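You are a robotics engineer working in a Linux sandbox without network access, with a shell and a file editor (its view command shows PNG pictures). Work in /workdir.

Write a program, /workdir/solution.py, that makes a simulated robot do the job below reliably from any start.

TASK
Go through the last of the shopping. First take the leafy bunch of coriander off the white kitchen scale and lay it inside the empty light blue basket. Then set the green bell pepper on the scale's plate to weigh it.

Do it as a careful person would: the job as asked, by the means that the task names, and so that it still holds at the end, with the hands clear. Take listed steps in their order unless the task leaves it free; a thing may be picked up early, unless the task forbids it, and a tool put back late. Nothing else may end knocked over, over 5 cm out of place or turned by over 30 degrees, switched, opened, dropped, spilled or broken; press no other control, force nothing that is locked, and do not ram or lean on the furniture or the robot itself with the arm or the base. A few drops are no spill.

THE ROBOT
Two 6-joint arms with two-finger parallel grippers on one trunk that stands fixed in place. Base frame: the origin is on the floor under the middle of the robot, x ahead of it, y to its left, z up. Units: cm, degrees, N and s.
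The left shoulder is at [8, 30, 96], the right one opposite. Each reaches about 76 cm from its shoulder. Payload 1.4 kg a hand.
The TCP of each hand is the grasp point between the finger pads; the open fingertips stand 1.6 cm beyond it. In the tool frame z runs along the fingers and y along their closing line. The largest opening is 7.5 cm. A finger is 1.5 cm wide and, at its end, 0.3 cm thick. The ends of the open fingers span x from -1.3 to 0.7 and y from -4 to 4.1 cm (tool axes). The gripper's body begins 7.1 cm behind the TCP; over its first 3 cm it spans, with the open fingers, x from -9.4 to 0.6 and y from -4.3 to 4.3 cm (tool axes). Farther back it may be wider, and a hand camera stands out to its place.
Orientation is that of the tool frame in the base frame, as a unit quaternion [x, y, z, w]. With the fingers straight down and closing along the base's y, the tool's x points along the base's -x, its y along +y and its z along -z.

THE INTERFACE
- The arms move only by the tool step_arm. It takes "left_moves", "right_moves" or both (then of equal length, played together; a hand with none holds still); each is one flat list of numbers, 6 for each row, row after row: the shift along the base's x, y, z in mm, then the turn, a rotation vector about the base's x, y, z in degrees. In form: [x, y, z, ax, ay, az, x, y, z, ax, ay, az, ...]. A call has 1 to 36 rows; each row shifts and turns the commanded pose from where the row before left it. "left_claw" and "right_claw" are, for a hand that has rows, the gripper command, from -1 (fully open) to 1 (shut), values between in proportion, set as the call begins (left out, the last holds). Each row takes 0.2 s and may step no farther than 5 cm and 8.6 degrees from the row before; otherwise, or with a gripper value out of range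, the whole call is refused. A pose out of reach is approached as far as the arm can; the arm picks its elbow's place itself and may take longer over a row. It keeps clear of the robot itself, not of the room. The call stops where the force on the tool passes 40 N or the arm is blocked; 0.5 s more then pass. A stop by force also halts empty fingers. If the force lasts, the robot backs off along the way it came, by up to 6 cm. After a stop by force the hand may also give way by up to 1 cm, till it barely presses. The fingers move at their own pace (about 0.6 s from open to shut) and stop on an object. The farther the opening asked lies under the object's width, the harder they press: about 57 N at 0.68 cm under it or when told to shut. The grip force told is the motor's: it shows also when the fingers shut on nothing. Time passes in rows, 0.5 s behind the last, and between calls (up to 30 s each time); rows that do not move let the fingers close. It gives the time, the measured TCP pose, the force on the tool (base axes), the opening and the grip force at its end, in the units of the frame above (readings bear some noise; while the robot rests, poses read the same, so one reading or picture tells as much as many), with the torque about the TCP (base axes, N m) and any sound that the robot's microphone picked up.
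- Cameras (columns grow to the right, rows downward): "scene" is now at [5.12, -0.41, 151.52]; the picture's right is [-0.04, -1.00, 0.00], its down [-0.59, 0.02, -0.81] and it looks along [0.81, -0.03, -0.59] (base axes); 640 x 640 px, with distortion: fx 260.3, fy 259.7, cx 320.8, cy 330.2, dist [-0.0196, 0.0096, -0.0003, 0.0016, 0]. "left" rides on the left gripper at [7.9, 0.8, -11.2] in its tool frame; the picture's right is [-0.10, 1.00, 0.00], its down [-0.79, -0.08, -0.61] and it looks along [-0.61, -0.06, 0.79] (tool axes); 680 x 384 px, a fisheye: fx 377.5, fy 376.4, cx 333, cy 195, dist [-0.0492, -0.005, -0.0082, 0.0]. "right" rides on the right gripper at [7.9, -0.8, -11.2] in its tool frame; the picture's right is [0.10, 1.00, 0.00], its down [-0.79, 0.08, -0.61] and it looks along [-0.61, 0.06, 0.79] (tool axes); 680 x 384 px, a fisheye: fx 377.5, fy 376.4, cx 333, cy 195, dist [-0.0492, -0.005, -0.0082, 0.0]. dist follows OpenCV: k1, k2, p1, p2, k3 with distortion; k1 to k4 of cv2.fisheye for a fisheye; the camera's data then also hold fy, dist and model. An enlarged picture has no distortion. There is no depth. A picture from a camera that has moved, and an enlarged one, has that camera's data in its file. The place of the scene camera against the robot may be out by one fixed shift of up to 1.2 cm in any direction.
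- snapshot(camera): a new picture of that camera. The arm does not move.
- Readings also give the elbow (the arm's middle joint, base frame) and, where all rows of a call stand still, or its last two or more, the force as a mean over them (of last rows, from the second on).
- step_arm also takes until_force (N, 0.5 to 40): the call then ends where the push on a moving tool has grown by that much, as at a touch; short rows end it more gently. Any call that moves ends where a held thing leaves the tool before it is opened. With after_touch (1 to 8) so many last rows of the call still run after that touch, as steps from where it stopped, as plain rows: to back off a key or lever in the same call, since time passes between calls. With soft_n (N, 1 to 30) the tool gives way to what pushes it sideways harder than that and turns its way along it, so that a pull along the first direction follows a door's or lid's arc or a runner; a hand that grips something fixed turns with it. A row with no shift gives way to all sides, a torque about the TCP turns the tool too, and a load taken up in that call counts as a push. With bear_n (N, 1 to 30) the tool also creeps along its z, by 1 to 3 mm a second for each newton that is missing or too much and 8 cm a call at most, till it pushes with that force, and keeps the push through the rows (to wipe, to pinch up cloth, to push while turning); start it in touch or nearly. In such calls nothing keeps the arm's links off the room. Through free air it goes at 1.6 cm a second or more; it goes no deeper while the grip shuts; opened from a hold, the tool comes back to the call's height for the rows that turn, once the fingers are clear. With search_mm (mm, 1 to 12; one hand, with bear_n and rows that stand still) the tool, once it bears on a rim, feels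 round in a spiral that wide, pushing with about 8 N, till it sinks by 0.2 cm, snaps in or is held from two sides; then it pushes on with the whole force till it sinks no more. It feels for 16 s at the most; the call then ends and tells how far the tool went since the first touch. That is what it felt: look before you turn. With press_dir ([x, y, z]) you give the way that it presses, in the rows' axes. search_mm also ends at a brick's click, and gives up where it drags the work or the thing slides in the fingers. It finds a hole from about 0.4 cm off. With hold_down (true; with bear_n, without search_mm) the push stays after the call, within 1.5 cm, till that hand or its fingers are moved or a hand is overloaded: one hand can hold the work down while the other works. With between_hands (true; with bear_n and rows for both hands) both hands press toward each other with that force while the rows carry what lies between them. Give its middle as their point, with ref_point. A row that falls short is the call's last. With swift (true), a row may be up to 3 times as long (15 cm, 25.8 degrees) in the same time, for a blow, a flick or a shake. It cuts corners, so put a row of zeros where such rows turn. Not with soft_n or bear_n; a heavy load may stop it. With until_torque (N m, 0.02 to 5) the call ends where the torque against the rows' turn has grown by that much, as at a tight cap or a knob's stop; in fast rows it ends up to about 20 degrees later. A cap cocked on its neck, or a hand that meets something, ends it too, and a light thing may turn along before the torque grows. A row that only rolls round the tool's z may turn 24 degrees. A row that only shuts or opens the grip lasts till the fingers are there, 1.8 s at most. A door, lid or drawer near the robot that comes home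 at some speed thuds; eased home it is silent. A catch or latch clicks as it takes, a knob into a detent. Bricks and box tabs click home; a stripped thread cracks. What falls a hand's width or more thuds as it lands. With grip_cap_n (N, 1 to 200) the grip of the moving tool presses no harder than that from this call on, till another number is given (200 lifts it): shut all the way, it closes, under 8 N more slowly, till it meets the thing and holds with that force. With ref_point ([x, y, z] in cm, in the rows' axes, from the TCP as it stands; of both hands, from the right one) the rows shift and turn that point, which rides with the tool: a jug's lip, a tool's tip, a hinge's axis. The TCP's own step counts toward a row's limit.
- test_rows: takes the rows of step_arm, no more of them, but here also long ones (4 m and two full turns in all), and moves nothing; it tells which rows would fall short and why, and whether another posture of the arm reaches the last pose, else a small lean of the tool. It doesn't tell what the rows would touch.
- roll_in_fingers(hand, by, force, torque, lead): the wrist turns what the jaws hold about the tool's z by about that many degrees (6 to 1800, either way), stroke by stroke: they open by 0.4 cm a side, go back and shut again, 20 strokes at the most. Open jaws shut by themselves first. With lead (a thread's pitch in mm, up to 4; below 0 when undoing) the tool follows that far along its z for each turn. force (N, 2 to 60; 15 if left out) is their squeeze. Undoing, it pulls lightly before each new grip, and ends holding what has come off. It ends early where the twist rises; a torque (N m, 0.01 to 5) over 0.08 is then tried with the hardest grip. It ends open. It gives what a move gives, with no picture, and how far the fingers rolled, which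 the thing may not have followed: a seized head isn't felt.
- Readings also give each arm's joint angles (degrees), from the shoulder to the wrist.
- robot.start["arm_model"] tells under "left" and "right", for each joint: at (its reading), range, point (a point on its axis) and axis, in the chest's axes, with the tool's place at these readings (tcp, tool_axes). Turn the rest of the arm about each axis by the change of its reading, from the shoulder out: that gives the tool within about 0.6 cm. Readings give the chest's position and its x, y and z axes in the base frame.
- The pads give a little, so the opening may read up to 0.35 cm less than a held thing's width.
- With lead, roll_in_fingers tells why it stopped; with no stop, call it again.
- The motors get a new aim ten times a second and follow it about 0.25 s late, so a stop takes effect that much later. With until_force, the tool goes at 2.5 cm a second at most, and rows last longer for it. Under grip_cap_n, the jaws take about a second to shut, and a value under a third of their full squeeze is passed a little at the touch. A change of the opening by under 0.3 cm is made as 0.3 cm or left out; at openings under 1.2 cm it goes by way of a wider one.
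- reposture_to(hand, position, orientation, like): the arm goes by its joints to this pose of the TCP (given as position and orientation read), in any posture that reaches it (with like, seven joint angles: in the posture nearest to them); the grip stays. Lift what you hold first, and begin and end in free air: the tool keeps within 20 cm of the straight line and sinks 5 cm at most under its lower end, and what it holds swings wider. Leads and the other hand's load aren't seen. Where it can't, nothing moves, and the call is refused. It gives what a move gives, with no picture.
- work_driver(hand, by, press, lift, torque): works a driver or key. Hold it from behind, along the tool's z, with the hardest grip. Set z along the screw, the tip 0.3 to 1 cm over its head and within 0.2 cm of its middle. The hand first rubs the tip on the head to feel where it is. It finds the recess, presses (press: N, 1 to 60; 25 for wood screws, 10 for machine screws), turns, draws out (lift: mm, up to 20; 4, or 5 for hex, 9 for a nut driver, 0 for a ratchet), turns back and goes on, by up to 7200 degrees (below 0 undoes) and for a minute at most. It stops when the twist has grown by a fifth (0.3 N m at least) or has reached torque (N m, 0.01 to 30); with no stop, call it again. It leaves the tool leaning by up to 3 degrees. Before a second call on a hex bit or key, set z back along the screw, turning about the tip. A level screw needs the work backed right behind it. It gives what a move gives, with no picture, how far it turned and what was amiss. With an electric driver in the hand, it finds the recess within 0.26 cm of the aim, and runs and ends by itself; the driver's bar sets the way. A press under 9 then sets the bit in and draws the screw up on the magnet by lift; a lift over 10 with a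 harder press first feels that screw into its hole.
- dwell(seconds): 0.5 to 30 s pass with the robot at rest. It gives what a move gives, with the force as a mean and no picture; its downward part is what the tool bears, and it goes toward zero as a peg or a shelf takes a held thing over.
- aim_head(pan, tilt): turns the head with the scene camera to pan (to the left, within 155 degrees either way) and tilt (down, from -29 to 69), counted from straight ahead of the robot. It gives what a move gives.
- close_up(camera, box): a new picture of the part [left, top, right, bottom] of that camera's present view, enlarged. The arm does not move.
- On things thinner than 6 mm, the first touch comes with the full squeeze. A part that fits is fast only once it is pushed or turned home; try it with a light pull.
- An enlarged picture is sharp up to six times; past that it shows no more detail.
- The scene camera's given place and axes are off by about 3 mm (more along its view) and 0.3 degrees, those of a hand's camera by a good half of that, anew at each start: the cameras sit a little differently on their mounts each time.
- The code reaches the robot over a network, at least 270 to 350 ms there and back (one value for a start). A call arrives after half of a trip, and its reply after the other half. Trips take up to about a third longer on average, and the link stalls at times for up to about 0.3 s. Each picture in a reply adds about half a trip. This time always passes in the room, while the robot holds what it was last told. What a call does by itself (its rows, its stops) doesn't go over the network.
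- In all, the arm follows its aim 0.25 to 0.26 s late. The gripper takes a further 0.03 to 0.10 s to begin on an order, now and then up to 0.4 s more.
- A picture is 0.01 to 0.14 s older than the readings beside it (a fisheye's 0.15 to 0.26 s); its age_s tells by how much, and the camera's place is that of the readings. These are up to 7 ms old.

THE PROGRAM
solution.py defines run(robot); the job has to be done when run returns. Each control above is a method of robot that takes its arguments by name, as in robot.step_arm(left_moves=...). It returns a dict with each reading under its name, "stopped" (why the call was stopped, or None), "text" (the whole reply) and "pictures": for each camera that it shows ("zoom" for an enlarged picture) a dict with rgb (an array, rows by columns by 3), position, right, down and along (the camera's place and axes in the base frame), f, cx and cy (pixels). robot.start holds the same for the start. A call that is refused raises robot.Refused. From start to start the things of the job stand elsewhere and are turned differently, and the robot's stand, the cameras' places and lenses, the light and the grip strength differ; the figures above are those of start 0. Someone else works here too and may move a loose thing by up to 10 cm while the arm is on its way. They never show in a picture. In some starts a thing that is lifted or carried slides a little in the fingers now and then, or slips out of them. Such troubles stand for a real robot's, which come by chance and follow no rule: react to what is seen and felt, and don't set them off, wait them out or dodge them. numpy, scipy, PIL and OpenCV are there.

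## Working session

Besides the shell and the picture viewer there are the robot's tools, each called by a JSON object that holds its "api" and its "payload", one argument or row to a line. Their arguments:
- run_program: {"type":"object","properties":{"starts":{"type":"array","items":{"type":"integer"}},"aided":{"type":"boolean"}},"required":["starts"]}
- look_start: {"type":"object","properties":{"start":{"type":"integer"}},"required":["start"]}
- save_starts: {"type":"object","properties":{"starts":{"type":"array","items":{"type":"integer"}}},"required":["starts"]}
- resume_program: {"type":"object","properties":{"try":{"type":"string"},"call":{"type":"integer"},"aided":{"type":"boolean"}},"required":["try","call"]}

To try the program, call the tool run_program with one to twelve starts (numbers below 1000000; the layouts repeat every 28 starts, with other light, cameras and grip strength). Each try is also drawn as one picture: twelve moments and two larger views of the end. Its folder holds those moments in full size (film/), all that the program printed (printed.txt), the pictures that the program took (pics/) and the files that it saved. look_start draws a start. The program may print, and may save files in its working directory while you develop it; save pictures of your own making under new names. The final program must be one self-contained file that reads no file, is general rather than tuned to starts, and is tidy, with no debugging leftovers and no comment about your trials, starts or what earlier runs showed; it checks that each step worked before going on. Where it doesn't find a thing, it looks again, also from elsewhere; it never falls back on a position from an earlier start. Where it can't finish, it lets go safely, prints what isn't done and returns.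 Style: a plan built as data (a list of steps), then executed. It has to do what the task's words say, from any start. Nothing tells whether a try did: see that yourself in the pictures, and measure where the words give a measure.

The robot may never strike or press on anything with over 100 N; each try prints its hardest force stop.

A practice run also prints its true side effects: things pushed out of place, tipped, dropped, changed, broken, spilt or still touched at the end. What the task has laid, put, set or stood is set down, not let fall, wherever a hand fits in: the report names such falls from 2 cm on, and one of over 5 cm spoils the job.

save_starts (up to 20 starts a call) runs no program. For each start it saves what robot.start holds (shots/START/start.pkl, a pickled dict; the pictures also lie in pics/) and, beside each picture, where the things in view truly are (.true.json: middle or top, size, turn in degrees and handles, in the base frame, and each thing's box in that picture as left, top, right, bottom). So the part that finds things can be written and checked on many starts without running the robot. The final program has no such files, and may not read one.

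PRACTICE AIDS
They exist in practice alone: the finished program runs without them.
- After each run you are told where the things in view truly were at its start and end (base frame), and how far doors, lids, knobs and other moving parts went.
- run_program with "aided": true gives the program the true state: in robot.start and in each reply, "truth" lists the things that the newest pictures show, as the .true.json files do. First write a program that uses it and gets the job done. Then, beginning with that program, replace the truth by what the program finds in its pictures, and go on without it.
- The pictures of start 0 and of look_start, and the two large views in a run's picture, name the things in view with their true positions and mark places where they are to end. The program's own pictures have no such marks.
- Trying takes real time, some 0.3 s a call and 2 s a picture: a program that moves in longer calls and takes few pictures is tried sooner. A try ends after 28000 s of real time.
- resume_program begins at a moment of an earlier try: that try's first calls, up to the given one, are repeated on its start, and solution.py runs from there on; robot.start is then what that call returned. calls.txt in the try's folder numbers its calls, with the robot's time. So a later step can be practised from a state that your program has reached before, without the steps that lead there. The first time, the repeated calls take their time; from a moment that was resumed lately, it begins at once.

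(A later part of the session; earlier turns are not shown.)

{"api": "run_program", "payload": {
  "starts": [308000,318389,328778,339167,349556,359945,370334,380723,391112,401501]
}}

```text
start 308000: the program ran to its end; ended at 239 s after 114 calls; force stops 0; side effects: none; picture: runs/035_start308000/film.png
truly, at the start (base frame, cm): coriander bunch middle [55.0, -1.6, 89.5], turned -90.0 degrees; green pepper middle [62.7, 29.2, 88.6], turned 37.0 degrees; kitchen scale pan top [54.8, -4.1, 87.8], turned -90.0 degrees; kitchen scale tare button middle [44.4, -9.6, 87.9], slid to -0.0 (shut 0.0, open 0.2); right basket handle middle [55.9, -30.2, 98.6], turned to -0.0 degrees (shut 0.0, open 100.0); top left unit drawer middle [58.8, 43.5, 73.5], slid to 0.0 (shut 0.0, open 47.5); blue basket middle [56.1, -40.6, 92.5], turned 91.0 degrees; kitchen scale middle [53.0, -4.1, 86.9], turned -90.0 degrees; left basket handle middle [56.3, -51.0, 98.6], turned to -0.0 degrees (shut 0.0, open 100.0); second left unit drawer middle [58.8, 43.5, 60.1], slid to 0.0 (shut 0.0, open 47.5); measuring jug middle [53.0, 72.0, 93.2], turned 110.0 degrees; right middle cupboard door middle [38.9, -46.3, 48.5], turned to 0.0 degrees (shut 0.0, open 108.0); green bean middle [72.7, -41.7, 94.5], turned -103.0 degrees
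truly, at the end (base frame, cm): coriander bunch middle [58.7, -42.3, 88.1], turned 98.0 degrees; blue basket top [56.1, -41.3, 86.4], turned 90.0 degrees; green pepper middle [55.6, -4.5, 90.4], turned -46.0 degrees; kitchen scale pan top [54.8, -4.1, 87.8], turned -90.0 degrees; left basket handle middle [56.1, -51.6, 98.6], turned to -0.0 degrees (shut 0.0, open 100.0); blue basket middle [56.1, -41.3, 92.5], turned 90.0 degrees; right basket handle middle [56.1, -30.9, 98.6], turned to -0.0 degrees (shut 0.0, open 100.0)
truly, parts that move: kitchen scale tare button slides from 0 (shut) to 2 (open) mm: -0 at the start, -0 to -0 on the way, -0 at the end; right basket handle turns from 0 (shut) to 100 (open) degrees: -0 at the start, -0 to -0 on the way, -0 at the end; top left unit drawer slides from 0 (shut) to 475 (open) mm: 0 at the start, 0 to 0 on the way, 0 at the end; left basket handle turns from 0 (shut) to 100 (open) degrees: -0 at the start, -0 to -0 on the way, -0 at the end; second left unit drawer slides from 0 (shut) to 475 (open) mm: 0 at the start, 0 to 0 on the way, 0 at the end; right middle cupboard door turns from 0 (shut) to 108 (open) degrees: 0 at the start, 0 to 0 on the way, 0 at the end; freezer box lid turns from 0 (shut) to 105 (open) degrees: -0 at the start, -0 to -0 on the way, -0 at the end; ceramic hot plate heat dial turns from 210 (shut) to 0 (open) degrees: 210 at the start, 210 to 210 on the way, 210 at the end
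Done: raise the hands out of the head camera's way.
Done: lay the coriander in the basket.
Done: set the pepper on the scale's plate.

start 318389: the program ran to its end; ended at 240 s after 110 calls; force stops 0; side effects: none; picture: runs/035_start318389/film.png
truly, at the start (base frame, cm): coriander bunch middle [60.0, 2.0, 89.5], turned -90.0 degrees; green pepper middle [76.6, 17.4, 88.6], turned -87.0 degrees; kitchen scale pan top [59.8, -0.5, 87.8], turned -90.0 degrees; right basket handle middle [59.3, -29.1, 98.6], turned to -0.0 degrees (shut 0.0, open 100.0); blue basket middle [59.3, -39.5, 92.5], turned 90.0 degrees; kitchen scale tare button middle [49.4, -6.0, 87.9], slid to -0.0 (shut 0.0, open 0.2); top left unit drawer middle [63.8, 43.5, 73.5], slid to 0.0 (shut 0.0, open 47.5); kitchen scale middle [58.0, -0.5, 86.9], turned -90.0 degrees; left basket handle middle [59.3, -49.9, 98.6], turned to -0.0 degrees (shut 0.0, open 100.0); second left unit drawer middle [63.8, 43.5, 60.1], slid to 0.0 (shut 0.0, open 47.5)
truly, at the end (base frame, cm): coriander bunch middle [60.5, -40.7, 88.1], turned 108.0 degrees; blue basket top [59.3, -39.5, 86.4], turned 90.0 degrees; green pepper middle [60.3, -1.6, 90.4], turned -85.0 degrees; kitchen scale pan top [59.8, -0.5, 87.8], turned -90.0 degrees; left basket handle middle [59.3, -49.9, 98.6], turned to -0.0 degrees (shut 0.0, open 100.0); blue basket middle [59.3, -39.5, 92.5], turned 90.0 degrees
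truly, parts that move: right basket handle turns from 0 (shut) to 100 (open) degrees: -0 at the start, -0 to -0 on the way, -0 at the end; kitchen scale tare button slides from 0 (shut) to 2 (open) mm: -0 at the start, -0 to -0 on the way, -0 at the end; top left unit drawer slides from 0 (shut) to 475 (open) mm: 0 at the start, 0 to 0 on the way, 0 at the end; left basket handle turns from 0 (shut) to 100 (open) degrees: -0 at the start, -0 to -0 on the way, -0 at the end; second left unit drawer slides from 0 (shut) to 475 (open) mm: 0 at the start, 0 to 0 on the way, 0 at the end; ceramic hot plate heat dial turns from 210 (shut) to 0 (open) degrees: 210 at the start, 210 to 210 on the way, 210 at the end
Done: raise the hands out of the head camera's way.
Done: lay the coriander in the basket.
Done: set the pepper on the scale's plate.

start 328778: the program ran to its end; ended at 302 s after 135 calls; force stops 0; side effects: none; picture: runs/035_start328778/film.png
truly, at the start (base frame, cm): coriander bunch middle [60.0, 20.6, 89.5], turned -90.0 degrees; green pepper middle [62.8, 44.7, 88.6], turned -54.0 degrees; kitchen scale pan top [59.8, 18.1, 87.8], turned -90.0 degrees; kitchen scale tare button middle [49.4, 12.6, 87.9], slid to -0.0 (shut 0.0, open 0.2); kitchen scale middle [58.0, 18.1, 86.9], turned -90.0 degrees; blue basket middle [60.7, -13.2, 92.5], turned 111.0 degrees; left basket handle middle [64.5, -22.9, 98.6], turned to -0.0 degrees (shut 0.0, open 100.0); top left unit drawer middle [63.8, 38.5, 73.5], slid to 0.0 (shut 0.0, open 47.5); right basket handle middle [56.9, -3.5, 98.6], turned to -0.0 degrees (shut 0.0, open 100.0); second left unit drawer middle [63.8, 38.5, 60.1], slid to 0.0 (shut 0.0, open 47.5);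 measuring jug middle [58.0, 67.0, 93.2], turned 110.0 degrees; green bean middle [77.7, -44.7, 93.5], turned -107.0 degrees; green bean middle [77.7, -46.7, 94.5], turned -103.0 degrees; green bean middle [78.2, -47.7, 93.3], turned -99.0 degrees; green bean middle [82.0, -42.4, 91.9], turned -132.0 degrees; left middle cupboard door middle [43.9, -11.7, 48.5], turned to 0.0 degrees (shut 0.0, open 108.0)
truly, at the end (base frame, cm): coriander bunch middle [63.6, -12.8, 88.2], turned -58.0 degrees; green pepper middle [60.2, 17.5, 90.4], turned -64.0 degrees; kitchen scale pan top [59.8, 18.1, 87.8], turned -90.0 degrees; measuring jug middle [58.0, 67.0, 93.2], turned 110.0 degrees
truly, parts that move: kitchen scale tare button slides from 0 (shut) to 2 (open) mm: -0 at the start, -0 to -0 on the way, -0 at the end; left basket handle turns from 0 (shut) to 100 (open) degrees: -0 at the start, -0 to -0 on the way, -0 at the end; top left unit drawer slides from 0 (shut) to 475 (open) mm: 0 at the start, 0 to 0 on the way, 0 at the end; right basket handle turns from 0 (shut) to 100 (open) degrees: -0 at the start, -0 to -0 on the way, -0 at the end; second left unit drawer slides from 0 (shut) to 475 (open) mm: 0 at the start, 0 to 0 on the way, 0 at the end; left middle cupboard door turns from 0 (shut) to 108 (open) degrees: 0 at the start, 0 to 0 on the way, 0 at the end; freezer box lid turns from 0 (shut) to 105 (open) degrees: -0 at the start, -0 to -0 on the way, -0 at the end; ceramic hot plate heat dial turns from 210 (shut) to 0 (open) degrees: 210 at the start, 210 to 210 on the way, 210 at the end
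Done: raise the hands out of the head camera's way.
Done: lay the coriander in the basket.
Done: set the pepper on the scale's plate.

start 339167: the program ran to its end; ended at 248 s after 122 calls; force stops 0; side effects: none; picture: runs/035_start339167/film.png
truly, at the start (base frame, cm): coriander bunch middle [50.0, -10.4, 89.5], turned -90.0 degrees; green pepper middle [43.6, 12.8, 88.6], turned 135.0 degrees; kitchen scale pan top [49.8, -12.9, 87.8], turned -90.0 degrees; kitchen scale tare button middle [39.4, -18.4, 87.9], slid to -0.0 (shut 0.0, open 0.2); kitchen scale middle [48.0, -12.9, 86.9], turned -90.0 degrees; top left unit drawer middle [53.8, 38.5, 73.5], slid to 0.0 (shut 0.0, open 47.5); blue basket middle [45.0, -52.1, 92.5], turned -11.0 degrees; left basket handle middle [34.8, -50.2, 98.6], turned to -0.0 degrees (shut 0.0, open 100.0); right basket handle middle [55.2, -54.0, 98.6], turned to -0.0 degrees (shut 0.0, open 100.0); second left unit drawer middle [53.8, 38.5, 60.1], slid to 0.0 (shut 0.0, open 47.5); green bean middle [67.7, -46.7, 94.5], turned -103.0 degrees; green bean middle [73.2, -39.7, 93.3], turned -158.0 degrees; green bean middle [72.3, -42.9, 93.7], turned -132.0 degrees; green bean middle [69.7, -50.2, 93.9], turned -37.0 degrees; green bean middle [73.1, -42.9, 93.9], turned -137.0 degrees; green bean middle [72.0, -45.5, 94.3], turned -146.0 degrees
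truly, at the end (base frame, cm): coriander bunch middle [44.7, -53.7, 88.1], turned -13.0 degrees; blue basket top [45.1, -51.5, 86.4], turned -11.0 degrees; green pepper middle [49.8, -12.9, 90.4], turned 115.0 degrees; kitchen scale pan top [49.8, -12.9, 87.8], turned -90.0 degrees; left basket handle middle [34.9, -49.6, 98.6], turned to -0.0 degrees (shut 0.0, open 100.0); blue basket middle [45.1, -51.5, 92.5], turned -11.0 degrees; measuring jug middle [48.0, 67.0, 93.2], turned 110.0 degrees; right basket handle middle [55.3, -53.5, 98.6], turned to -0.0 degrees (shut 0.0, open 100.0)
truly, parts that move: kitchen scale tare button slides from 0 (shut) to 2 (open) mm: -0 at the start, -0 to -0 on the way, -0 at the end; top left unit drawer slides from 0 (shut) to 475 (open) mm: 0 at the start, 0 to 0 on the way, 0 at the end; left basket handle turns from 0 (shut) to 100 (open) degrees: -0 at the start, -0 to -0 on the way, -0 at the end; right basket handle turns from 0 (shut) to 100 (open) degrees: -0 at the start, -0 to -0 on the way, -0 at the end; second left unit drawer slides from 0 (shut) to 475 (open) mm: 0 at the start, 0 to 0 on the way, 0 at the end
Done: raise the hands out of the head camera's way.
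Done: lay the coriander in the basket.
Done: set the pepper on the scale's plate.

start 349556: the program ran to its end; ended at 232 s after 113 calls; force stops 0; side effects: none; picture: runs/035_start349556/film.png
truly, at the start (base frame, cm): coriander bunch middle [55.0, -7.1, 89.5], turned -90.0 degrees; green pepper middle [58.4, 16.9, 88.6], turned 33.0 degrees; kitchen scale pan top [54.8, -9.6, 87.8], turned -90.0 degrees; kitchen scale tare button middle [44.4, -15.1, 87.9], slid to -0.0 (shut 0.0, open 0.2); blue basket middle [51.1, -41.8, 92.5], turned 68.0 degrees; top left unit drawer middle [58.8, 33.5, 73.5], slid to 0.0 (shut 0.0, open 47.5); right basket handle middle [55.0, -32.2, 98.6], turned to -0.0 degrees (shut 0.0, open 100.0); left basket handle middle [47.2, -51.4, 98.6], turned to -0.0 degrees (shut 0.0, open 100.0); kitchen scale middle [53.0, -9.6, 86.9], turned -90.0 degrees; measuring jug middle [53.0, 62.0, 93.2], turned 110.0 degrees; second left unit drawer middle [58.8, 33.5, 60.1], slid to 0.0 (shut 0.0, open 47.5); left middle cupboard door middle [38.9, -16.7, 48.5], turned to 0.0 degrees (shut 0.0, open 108.0); freezer box lid middle [76.7, 54.0, 92.7], turned to -0.0 degrees (shut 0.0, open 105.0); freezer box middle [77.0, 54.0, 88.1], turned -87.0 degrees
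truly, at the end (base frame, cm): coriander bunch middle [52.9, -43.3, 88.1], turned 67.0 degrees; green pepper middle [55.8, -10.0, 90.4], turned -24.0 degrees; kitchen scale pan top [54.8, -9.6, 87.8], turned -90.0 degrees; left basket handle middle [47.2, -51.4, 98.6], turned to -0.0 degrees (shut 0.0, open 100.0); blue basket middle [51.1, -41.8, 92.5], turned 68.0 degrees; right basket handle middle [55.0, -32.2, 98.6], turned to -0.0 degrees (shut 0.0, open 100.0)
truly, parts that move: kitchen scale tare button slides from 0 (shut) to 2 (open) mm: -0 at the start, -0 to -0 on the way, -0 at the end; top left unit drawer slides from 0 (shut) to 475 (open) mm: 0 at the start, 0 to 0 on the way, 0 at the end; right basket handle turns from 0 (shut) to 100 (open) degrees: -0 at the start, -0 to -0 on the way, -0 at the end; left basket handle turns from 0 (shut) to 100 (open) degrees: -0 at the start, -0 to -0 on the way, -0 at the end; second left unit drawer slides from 0 (shut) to 475 (open) mm: 0 at the start, 0 to 0 on the way, 0 at the end; left middle cupboard door turns from 0 (shut) to 108 (open) degrees: 0 at the start, 0 to 0 on the way, 0 at the end; freezer box lid turns from 0 (shut) to 105 (open) degrees: -0 at the start, -0 to -0 on the way, -0 at the end; ceramic hot plate heat dial turns from 210 (shut) to 0 (open) degrees: 210 at the start, 210 to 210 on the way, 210 at the end
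Done: raise the hands out of the head camera's way.
Done: lay the coriander in the basket.
Done: set the pepper on the scale's plate.

start 359945: the program ran to its end; ended at 240 s after 109 calls; force stops 0; side effects: none; picture: runs/035_start359945/film.png
truly, at the start (base frame, cm): coriander bunch middle [56.1, 0.5, 89.5], turned -90.0 degrees; green pepper middle [77.6, 16.8, 88.6], turned -157.0 degrees; kitchen scale pan top [55.9, -2.0, 87.8], turned -90.0 degrees; blue basket middle [55.6, -27.3, 92.5], turned -96.0 degrees; kitchen scale tare button middle [45.5, -7.5, 87.9], slid to -0.0 (shut 0.0, open 0.2); right basket handle middle [54.6, -37.6, 98.6], turned to -0.0 degrees (shut 0.0, open 100.0); top left unit drawer middle [63.8, 33.5, 73.5], slid to 0.0 (shut 0.0, open 47.5); left basket handle middle [56.6, -17.0, 98.6], turned to -0.0 degrees (shut 0.0, open 100.0); kitchen scale middle [54.1, -2.0, 86.9], turned -90.0 degrees; measuring jug middle [58.0, 62.0, 93.2], turned 110.0 degrees; second left unit drawer middle [63.8, 33.5, 60.1], slid to 0.0 (shut 0.0, open 47.5); left middle cupboard door middle [43.9, -16.7, 48.5], turned to 0.0 degrees (shut 0.0, open 108.0)
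truly, at the end (base frame, cm): coriander bunch middle [57.2, -26.8, 88.1], turned -105.0 degrees; green pepper middle [56.4, -2.1, 90.4], turned 167.0 degrees; kitchen scale pan top [55.9, -2.0, 87.8], turned -90.0 degrees; right basket handle middle [54.6, -37.6, 98.6], turned to -0.0 degrees (shut 0.0, open 100.0); measuring jug middle [58.0, 62.0, 93.2], turned 110.0 degrees
truly, parts that move: kitchen scale tare button slides from 0 (shut) to 2 (open) mm: -0 at the start, -0 to -0 on the way, -0 at the end; right basket handle turns from 0 (shut) to 100 (open) degrees: -0 at the start, -0 to -0 on the way, -0 at the end; top left unit drawer slides from 0 (shut) to 475 (open) mm: 0 at the start, 0 to 0 on the way, 0 at the end; left basket handle turns from 0 (shut) to 100 (open) degrees: -0 at the start, -0 to -0 on the way, -0 at the end; second left unit drawer slides from 0 (shut) to 475 (open) mm: 0 at the start, 0 to 0 on the way, 0 at the end; left middle cupboard door turns from 0 (shut) to 108 (open) degrees: 0 at the start, 0 to 0 on the way, 0 at the end; ceramic hot plate heat dial turns from 210 (shut) to 0 (open) degrees: 210 at the start, 210 to 210 on the way, 210 at the end; freezer box lid turns from 0 (shut) to 105 (open) degrees: -0 at the start, -0 to -0 on the way, -0 at the end
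Done: raise the hands out of the head camera's way.
Done: lay the coriander in the basket.
Done: set the pepper on the scale's plate.

start 370334: the program ran to its end; ended at 234 s after 111 calls; force stops 0; side effects: none; picture: runs/035_start370334/film.png
truly, at the start (base frame, cm): coriander bunch middle [55.0, 9.4, 89.5], turned -90.0 degrees; blue basket top [48.8, -24.4, 86.4], turned -13.0 degrees; green pepper middle [53.2, 36.6, 88.6], turned 24.0 degrees; kitchen scale pan top [54.8, 6.9, 87.8], turned -90.0 degrees; blue basket middle [48.8, -24.4, 92.5], turned -13.0 degrees; left basket handle middle [38.7, -22.0, 98.6], turned to -0.0 degrees (shut 0.0, open 100.0); top left unit drawer middle [58.8, 38.5, 73.5], slid to 0.0 (shut 0.0, open 47.5); kitchen scale middle [53.0, 6.9, 86.9], turned -90.0 degrees; right basket handle middle [58.9, -26.8, 98.6], turned to -0.0 degrees (shut 0.0, open 100.0); kitchen scale tare button middle [44.4, 1.4, 87.9], slid to -0.0 (shut 0.0, open 0.2); green bean middle [72.7, -44.7, 93.5], turned -107.0 degrees; second left unit drawer middle [58.8, 38.5, 60.1], slid to 0.0 (shut 0.0, open 47.5); green bean middle [72.7, -46.7, 94.5], turned -103.0 degrees; green bean middle [73.2, -47.7, 93.3], turned -99.0 degrees; green bean middle [77.0, -42.4, 91.9], turned -132.0 degrees; measuring jug middle [53.0, 67.0, 93.2], turned 110.0 degrees
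truly, at the end (base frame, cm): coriander bunch middle [49.9, -24.6, 88.1], turned -172.0 degrees; blue basket top [48.8, -24.4, 86.4], turned -13.0 degrees; green pepper middle [55.8, 6.0, 90.4], turned -58.0 degrees; kitchen scale pan top [54.8, 6.9, 87.8], turned -90.0 degrees; left basket handle middle [38.7, -22.0, 98.6], turned to -0.0 degrees (shut 0.0, open 100.0); measuring jug middle [53.0, 67.0, 93.2], turned 110.0 degrees; blue basket middle [48.8, -24.4, 92.5], turned -13.0 degrees
truly, parts that move: left basket handle turns from 0 (shut) to 100 (open) degrees: -0 at the start, -0 to -0 on the way, -0 at the end; top left unit drawer slides from 0 (shut) to 475 (open) mm: 0 at the start, 0 to 0 on the way, 0 at the end; right basket handle turns from 0 (shut) to 100 (open) degrees: -0 at the start, -0 to -0 on the way, -0 at the end; kitchen scale tare button slides from 0 (shut) to 2 (open) mm: -0 at the start, -0 to -0 on the way, -0 at the end; second left unit drawer slides from 0 (shut) to 475 (open) mm: 0 at the start, 0 to 0 on the way, 0 at the end; freezer box lid turns from 0 (shut) to 105 (open) degrees: -0 at the start, -0 to -0 on the way, -0 at the end; ceramic hot plate heat dial turns from 210 (shut) to 0 (open) degrees: 210 at the start, 210 to 210 on the way, 210 at the end; third left unit drawer slides from 0 (shut) to 475 (open) mm: 0 at the start, 0 to 0 on the way, 0 at the end
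Done: raise the hands out of the head camera's way.
Done: lay the coriander in the basket.
Done: set the pepper on the scale's plate.

start 380723: the program ran to its end; ended at 214 s after 110 calls; force stops 0; side effects: none; picture: runs/035_start380723/film.png
truly, at the start (base frame, cm): coriander bunch middle [44.1, 5.5, 89.5], turned -90.0 degrees; blue basket top [44.5, -28.6, 86.4], turned -172.0 degrees; green pepper middle [61.3, 18.8, 88.6], turned -18.0 degrees; kitchen scale pan top [43.9, 3.0, 87.8], turned -90.0 degrees; right basket handle middle [34.2, -30.0, 98.6], turned to -0.0 degrees (shut 0.0, open 100.0); blue basket middle [44.5, -28.6, 92.5], turned -172.0 degrees; kitchen scale middle [42.1, 3.0, 86.9], turned -90.0 degrees; kitchen scale tare button middle [33.5, -2.5, 87.9], slid to -0.0 (shut 0.0, open 0.2); left basket handle middle [54.8, -27.2, 98.6], turned to -0.0 degrees (shut 0.0, open 100.0); top left unit drawer middle [53.8, 38.5, 73.5], slid to 0.0 (shut 0.0, open 47.5); measuring jug middle [48.0, 67.0, 93.2], turned 110.0 degrees
truly, at the end (base frame, cm): coriander bunch middle [46.4, -28.5, 88.1], turned 170.0 degrees; blue basket top [45.0, -27.9, 86.4], turned -173.0 degrees; green pepper middle [44.7, 2.8, 90.4], turned -44.0 degrees; kitchen scale pan top [43.9, 3.0, 87.8], turned -90.0 degrees; right basket handle middle [34.7, -29.2, 98.6], turned to -0.0 degrees (shut 0.0, open 100.0); blue basket middle [45.0, -27.9, 92.5], turned -173.0 degrees
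truly, parts that move: right basket handle turns from 0 (shut) to 100 (open) degrees: -0 at the start, -0 to -0 on the way, -0 at the end; kitchen scale tare button slides from 0 (shut) to 2 (open) mm: -0 at the start, -0 to -0 on the way, -0 at the end; left basket handle turns from 0 (shut) to 100 (open) degrees: -0 at the start, -0 to -0 on the way, -0 at the end; top left unit drawer slides from 0 (shut) to 475 (open) mm: 0 at the start, 0 to 0 on the way, 0 at the end; second left unit drawer slides from 0 (shut) to 475 (open) mm: 0 at the start, 0 to 0 on the way, 0 at the end; freezer box lid turns from 0 (shut) to 105 (open) degrees: -0 at the start, -0 to -0 on the way, -0 at the end; ceramic hot plate heat dial turns from 210 (shut) to 0 (open) degrees: 210 at the start, 210 to 210 on the way, 210 at the end
Done: raise the hands out of the head camera's way.
Done: lay the coriander in the basket.
Done: set the pepper on the scale's plate.

start 391112: the program ran to its end; ended at 260 s after 116 calls; force stops 0; side effects: none; picture: runs/035_start391112/film.png
truly, at the start (base frame, cm): coriander bunch middle [55.0, 9.1, 89.5], turned -90.0 degrees; green pepper middle [66.6, 34.9, 88.6], turned 7.0 degrees; kitchen scale pan top [54.8, 6.6, 87.8], turned -90.0 degrees; blue basket middle [52.5, -29.1, 92.5], turned 83.0 degrees; left basket handle middle [51.3, -39.4, 98.6], turned to -0.0 degrees (shut 0.0, open 100.0); top left unit drawer middle [58.8, 38.5, 73.5], slid to 0.0 (shut 0.0, open 47.5); kitchen scale middle [53.0, 6.6, 86.9], turned -90.0 degrees; right basket handle middle [53.7, -18.8, 98.6], turned to -0.0 degrees (shut 0.0, open 100.0); kitchen scale tare button middle [44.4, 1.1, 87.9], slid to -0.0 (shut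 0.0, open 0.2); second left unit drawer middle [58.8, 38.5, 60.1], slid to 0.0 (shut 0.0, open 47.5); measuring jug middle [53.0, 67.0, 93.2], turned 110.0 degrees; mortar middle [53.7, -37.5, 53.9], turned -90.0 degrees; green bean middle [72.7, -44.7, 93.5], turned -107.0 degrees; left middle cupboard door middle [38.9, -11.7, 48.5], turned to 0.0 degrees (shut 0.0, open 108.0)
truly, at the end (base frame, cm): coriander bunch middle [54.1, -28.6, 88.1], turned -115.0 degrees; blue basket top [52.4, -28.9, 86.4], turned 83.0 degrees; green pepper middle [55.4, 6.2, 90.4], turned -39.0 degrees; kitchen scale pan top [54.8, 6.6, 87.8], turned -90.0 degrees; left basket handle middle [51.2, -39.2, 98.6], turned to -0.0 degrees (shut 0.0, open 100.0); blue basket middle [52.4, -28.9, 92.5], turned 83.0 degrees
truly, parts that move: left basket handle turns from 0 (shut) to 100 (open) degrees: -0 at the start, -0 to -0 on the way, -0 at the end; top left unit drawer slides from 0 (shut) to 475 (open) mm: 0 at the start, 0 to 0 on the way, 0 at the end; right basket handle turns from 0 (shut) to 100 (open) degrees: -0 at the start, -0 to -0 on the way, -0 at the end; kitchen scale tare button slides from 0 (shut) to 2 (open) mm: -0 at the start, -0 to -0 on the way, -0 at the end; second left unit drawer slides from 0 (shut) to 475 (open) mm: 0 at the start, 0 to 0 on the way, 0 at the end; left middle cupboard door turns from 0 (shut) to 108 (open) degrees: 0 at the start, 0 to 0 on the way, 0 at the end; freezer box lid turns from 0 (shut) to 105 (open) degrees: -0 at the start, -0 to -0 on the way, -0 at the end; ceramic hot plate heat dial turns from 210 (shut) to 0 (open) degrees: 210 at the start, 210 to 210 on the way, 210 at the end
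Done: raise the hands out of the head camera's way.
Done: lay the coriander in the basket.
Done: set the pepper on the scale's plate.

start 401501: the program ran to its end; ended at 323 s after 146 calls; force stops 0; side effects: none; picture: runs/035_start401501/film.png
truly, at the start (base frame, cm): coriander bunch middle [55.0, 19.0, 89.5], turned -90.0 degrees; blue basket top [57.1, -13.3, 86.4], turned -179.0 degrees; green pepper middle [65.7, 40.6, 88.6], turned 121.0 degrees; kitchen scale pan top [54.8, 16.5, 87.8], turned -90.0 degrees; kitchen scale middle [53.0, 16.5, 86.9], turned -90.0 degrees; kitchen scale tare button middle [44.4, 11.0, 87.9], slid to -0.0 (shut 0.0, open 0.2); right basket handle middle [46.7, -13.5, 98.6], turned to -0.0 degrees (shut 0.0, open 100.0); blue basket middle [57.1, -13.3, 92.5], turned -179.0 degrees; top left unit drawer middle [58.8, 38.5, 73.5], slid to 0.0 (shut 0.0, open 47.5); left basket handle middle [67.5, -13.1, 98.6], turned to -0.0 degrees (shut 0.0, open 100.0); second left unit drawer middle [58.8, 38.5, 60.1], slid to 0.0 (shut 0.0, open 47.5); green bean middle [72.7, -44.7, 93.5], turned -107.0 degrees; green bean middle [72.7, -46.7, 94.5], turned -103.0 degrees; green bean middle [73.2, -47.7, 93.3], turned -99.0 degrees; measuring jug middle [53.0, 67.0, 93.2], turned 110.0 degrees; green bean middle [77.3, -42.9, 93.7], turned -132.0 degrees
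truly, at the end (base frame, cm): coriander bunch middle [57.7, -12.3, 88.2], turned 3.0 degrees; blue basket top [57.4, -13.6, 86.4], turned -179.0 degrees; green pepper middle [55.2, 15.9, 90.4], turned 122.0 degrees; kitchen scale pan top [54.8, 16.5, 87.8], turned -90.0 degrees
truly, parts that move: kitchen scale tare button slides from 0 (shut) to 2 (open) mm: -0 at the start, -0 to -0 on the way, -0 at the end; right basket handle turns from 0 (shut) to 100 (open) degrees: -0 at the start, -0 to -0 on the way, -0 at the end; top left unit drawer slides from 0 (shut) to 475 (open) mm: 0 at the start, 0 to 0 on the way, 0 at the end; left basket handle turns from 0 (shut) to 100 (open) degrees: -0 at the start, -0 to -0 on the way, -0 at the end; second left unit drawer slides from 0 (shut) to 475 (open) mm: 0 at the start, 0 to 0 on the way, 0 at the end; freezer box lid turns from 0 (shut) to 105 (open) degrees: -0 at the start, -0 to -0 on the way, -0 at the end; ceramic hot plate heat dial turns from 210 (shut) to 0 (open) degrees: 210 at the start, 210 to 210 on the way, 210 at the end; third left unit drawer slides from 0 (shut) to 475 (open) mm: 0 at the start, 0 to 0 on the way, 0 at the end
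Done: raise the hands out of the head camera's way.
Done: lay the coriander in the basket.
Done: set the pepper on the scale's plate.
```

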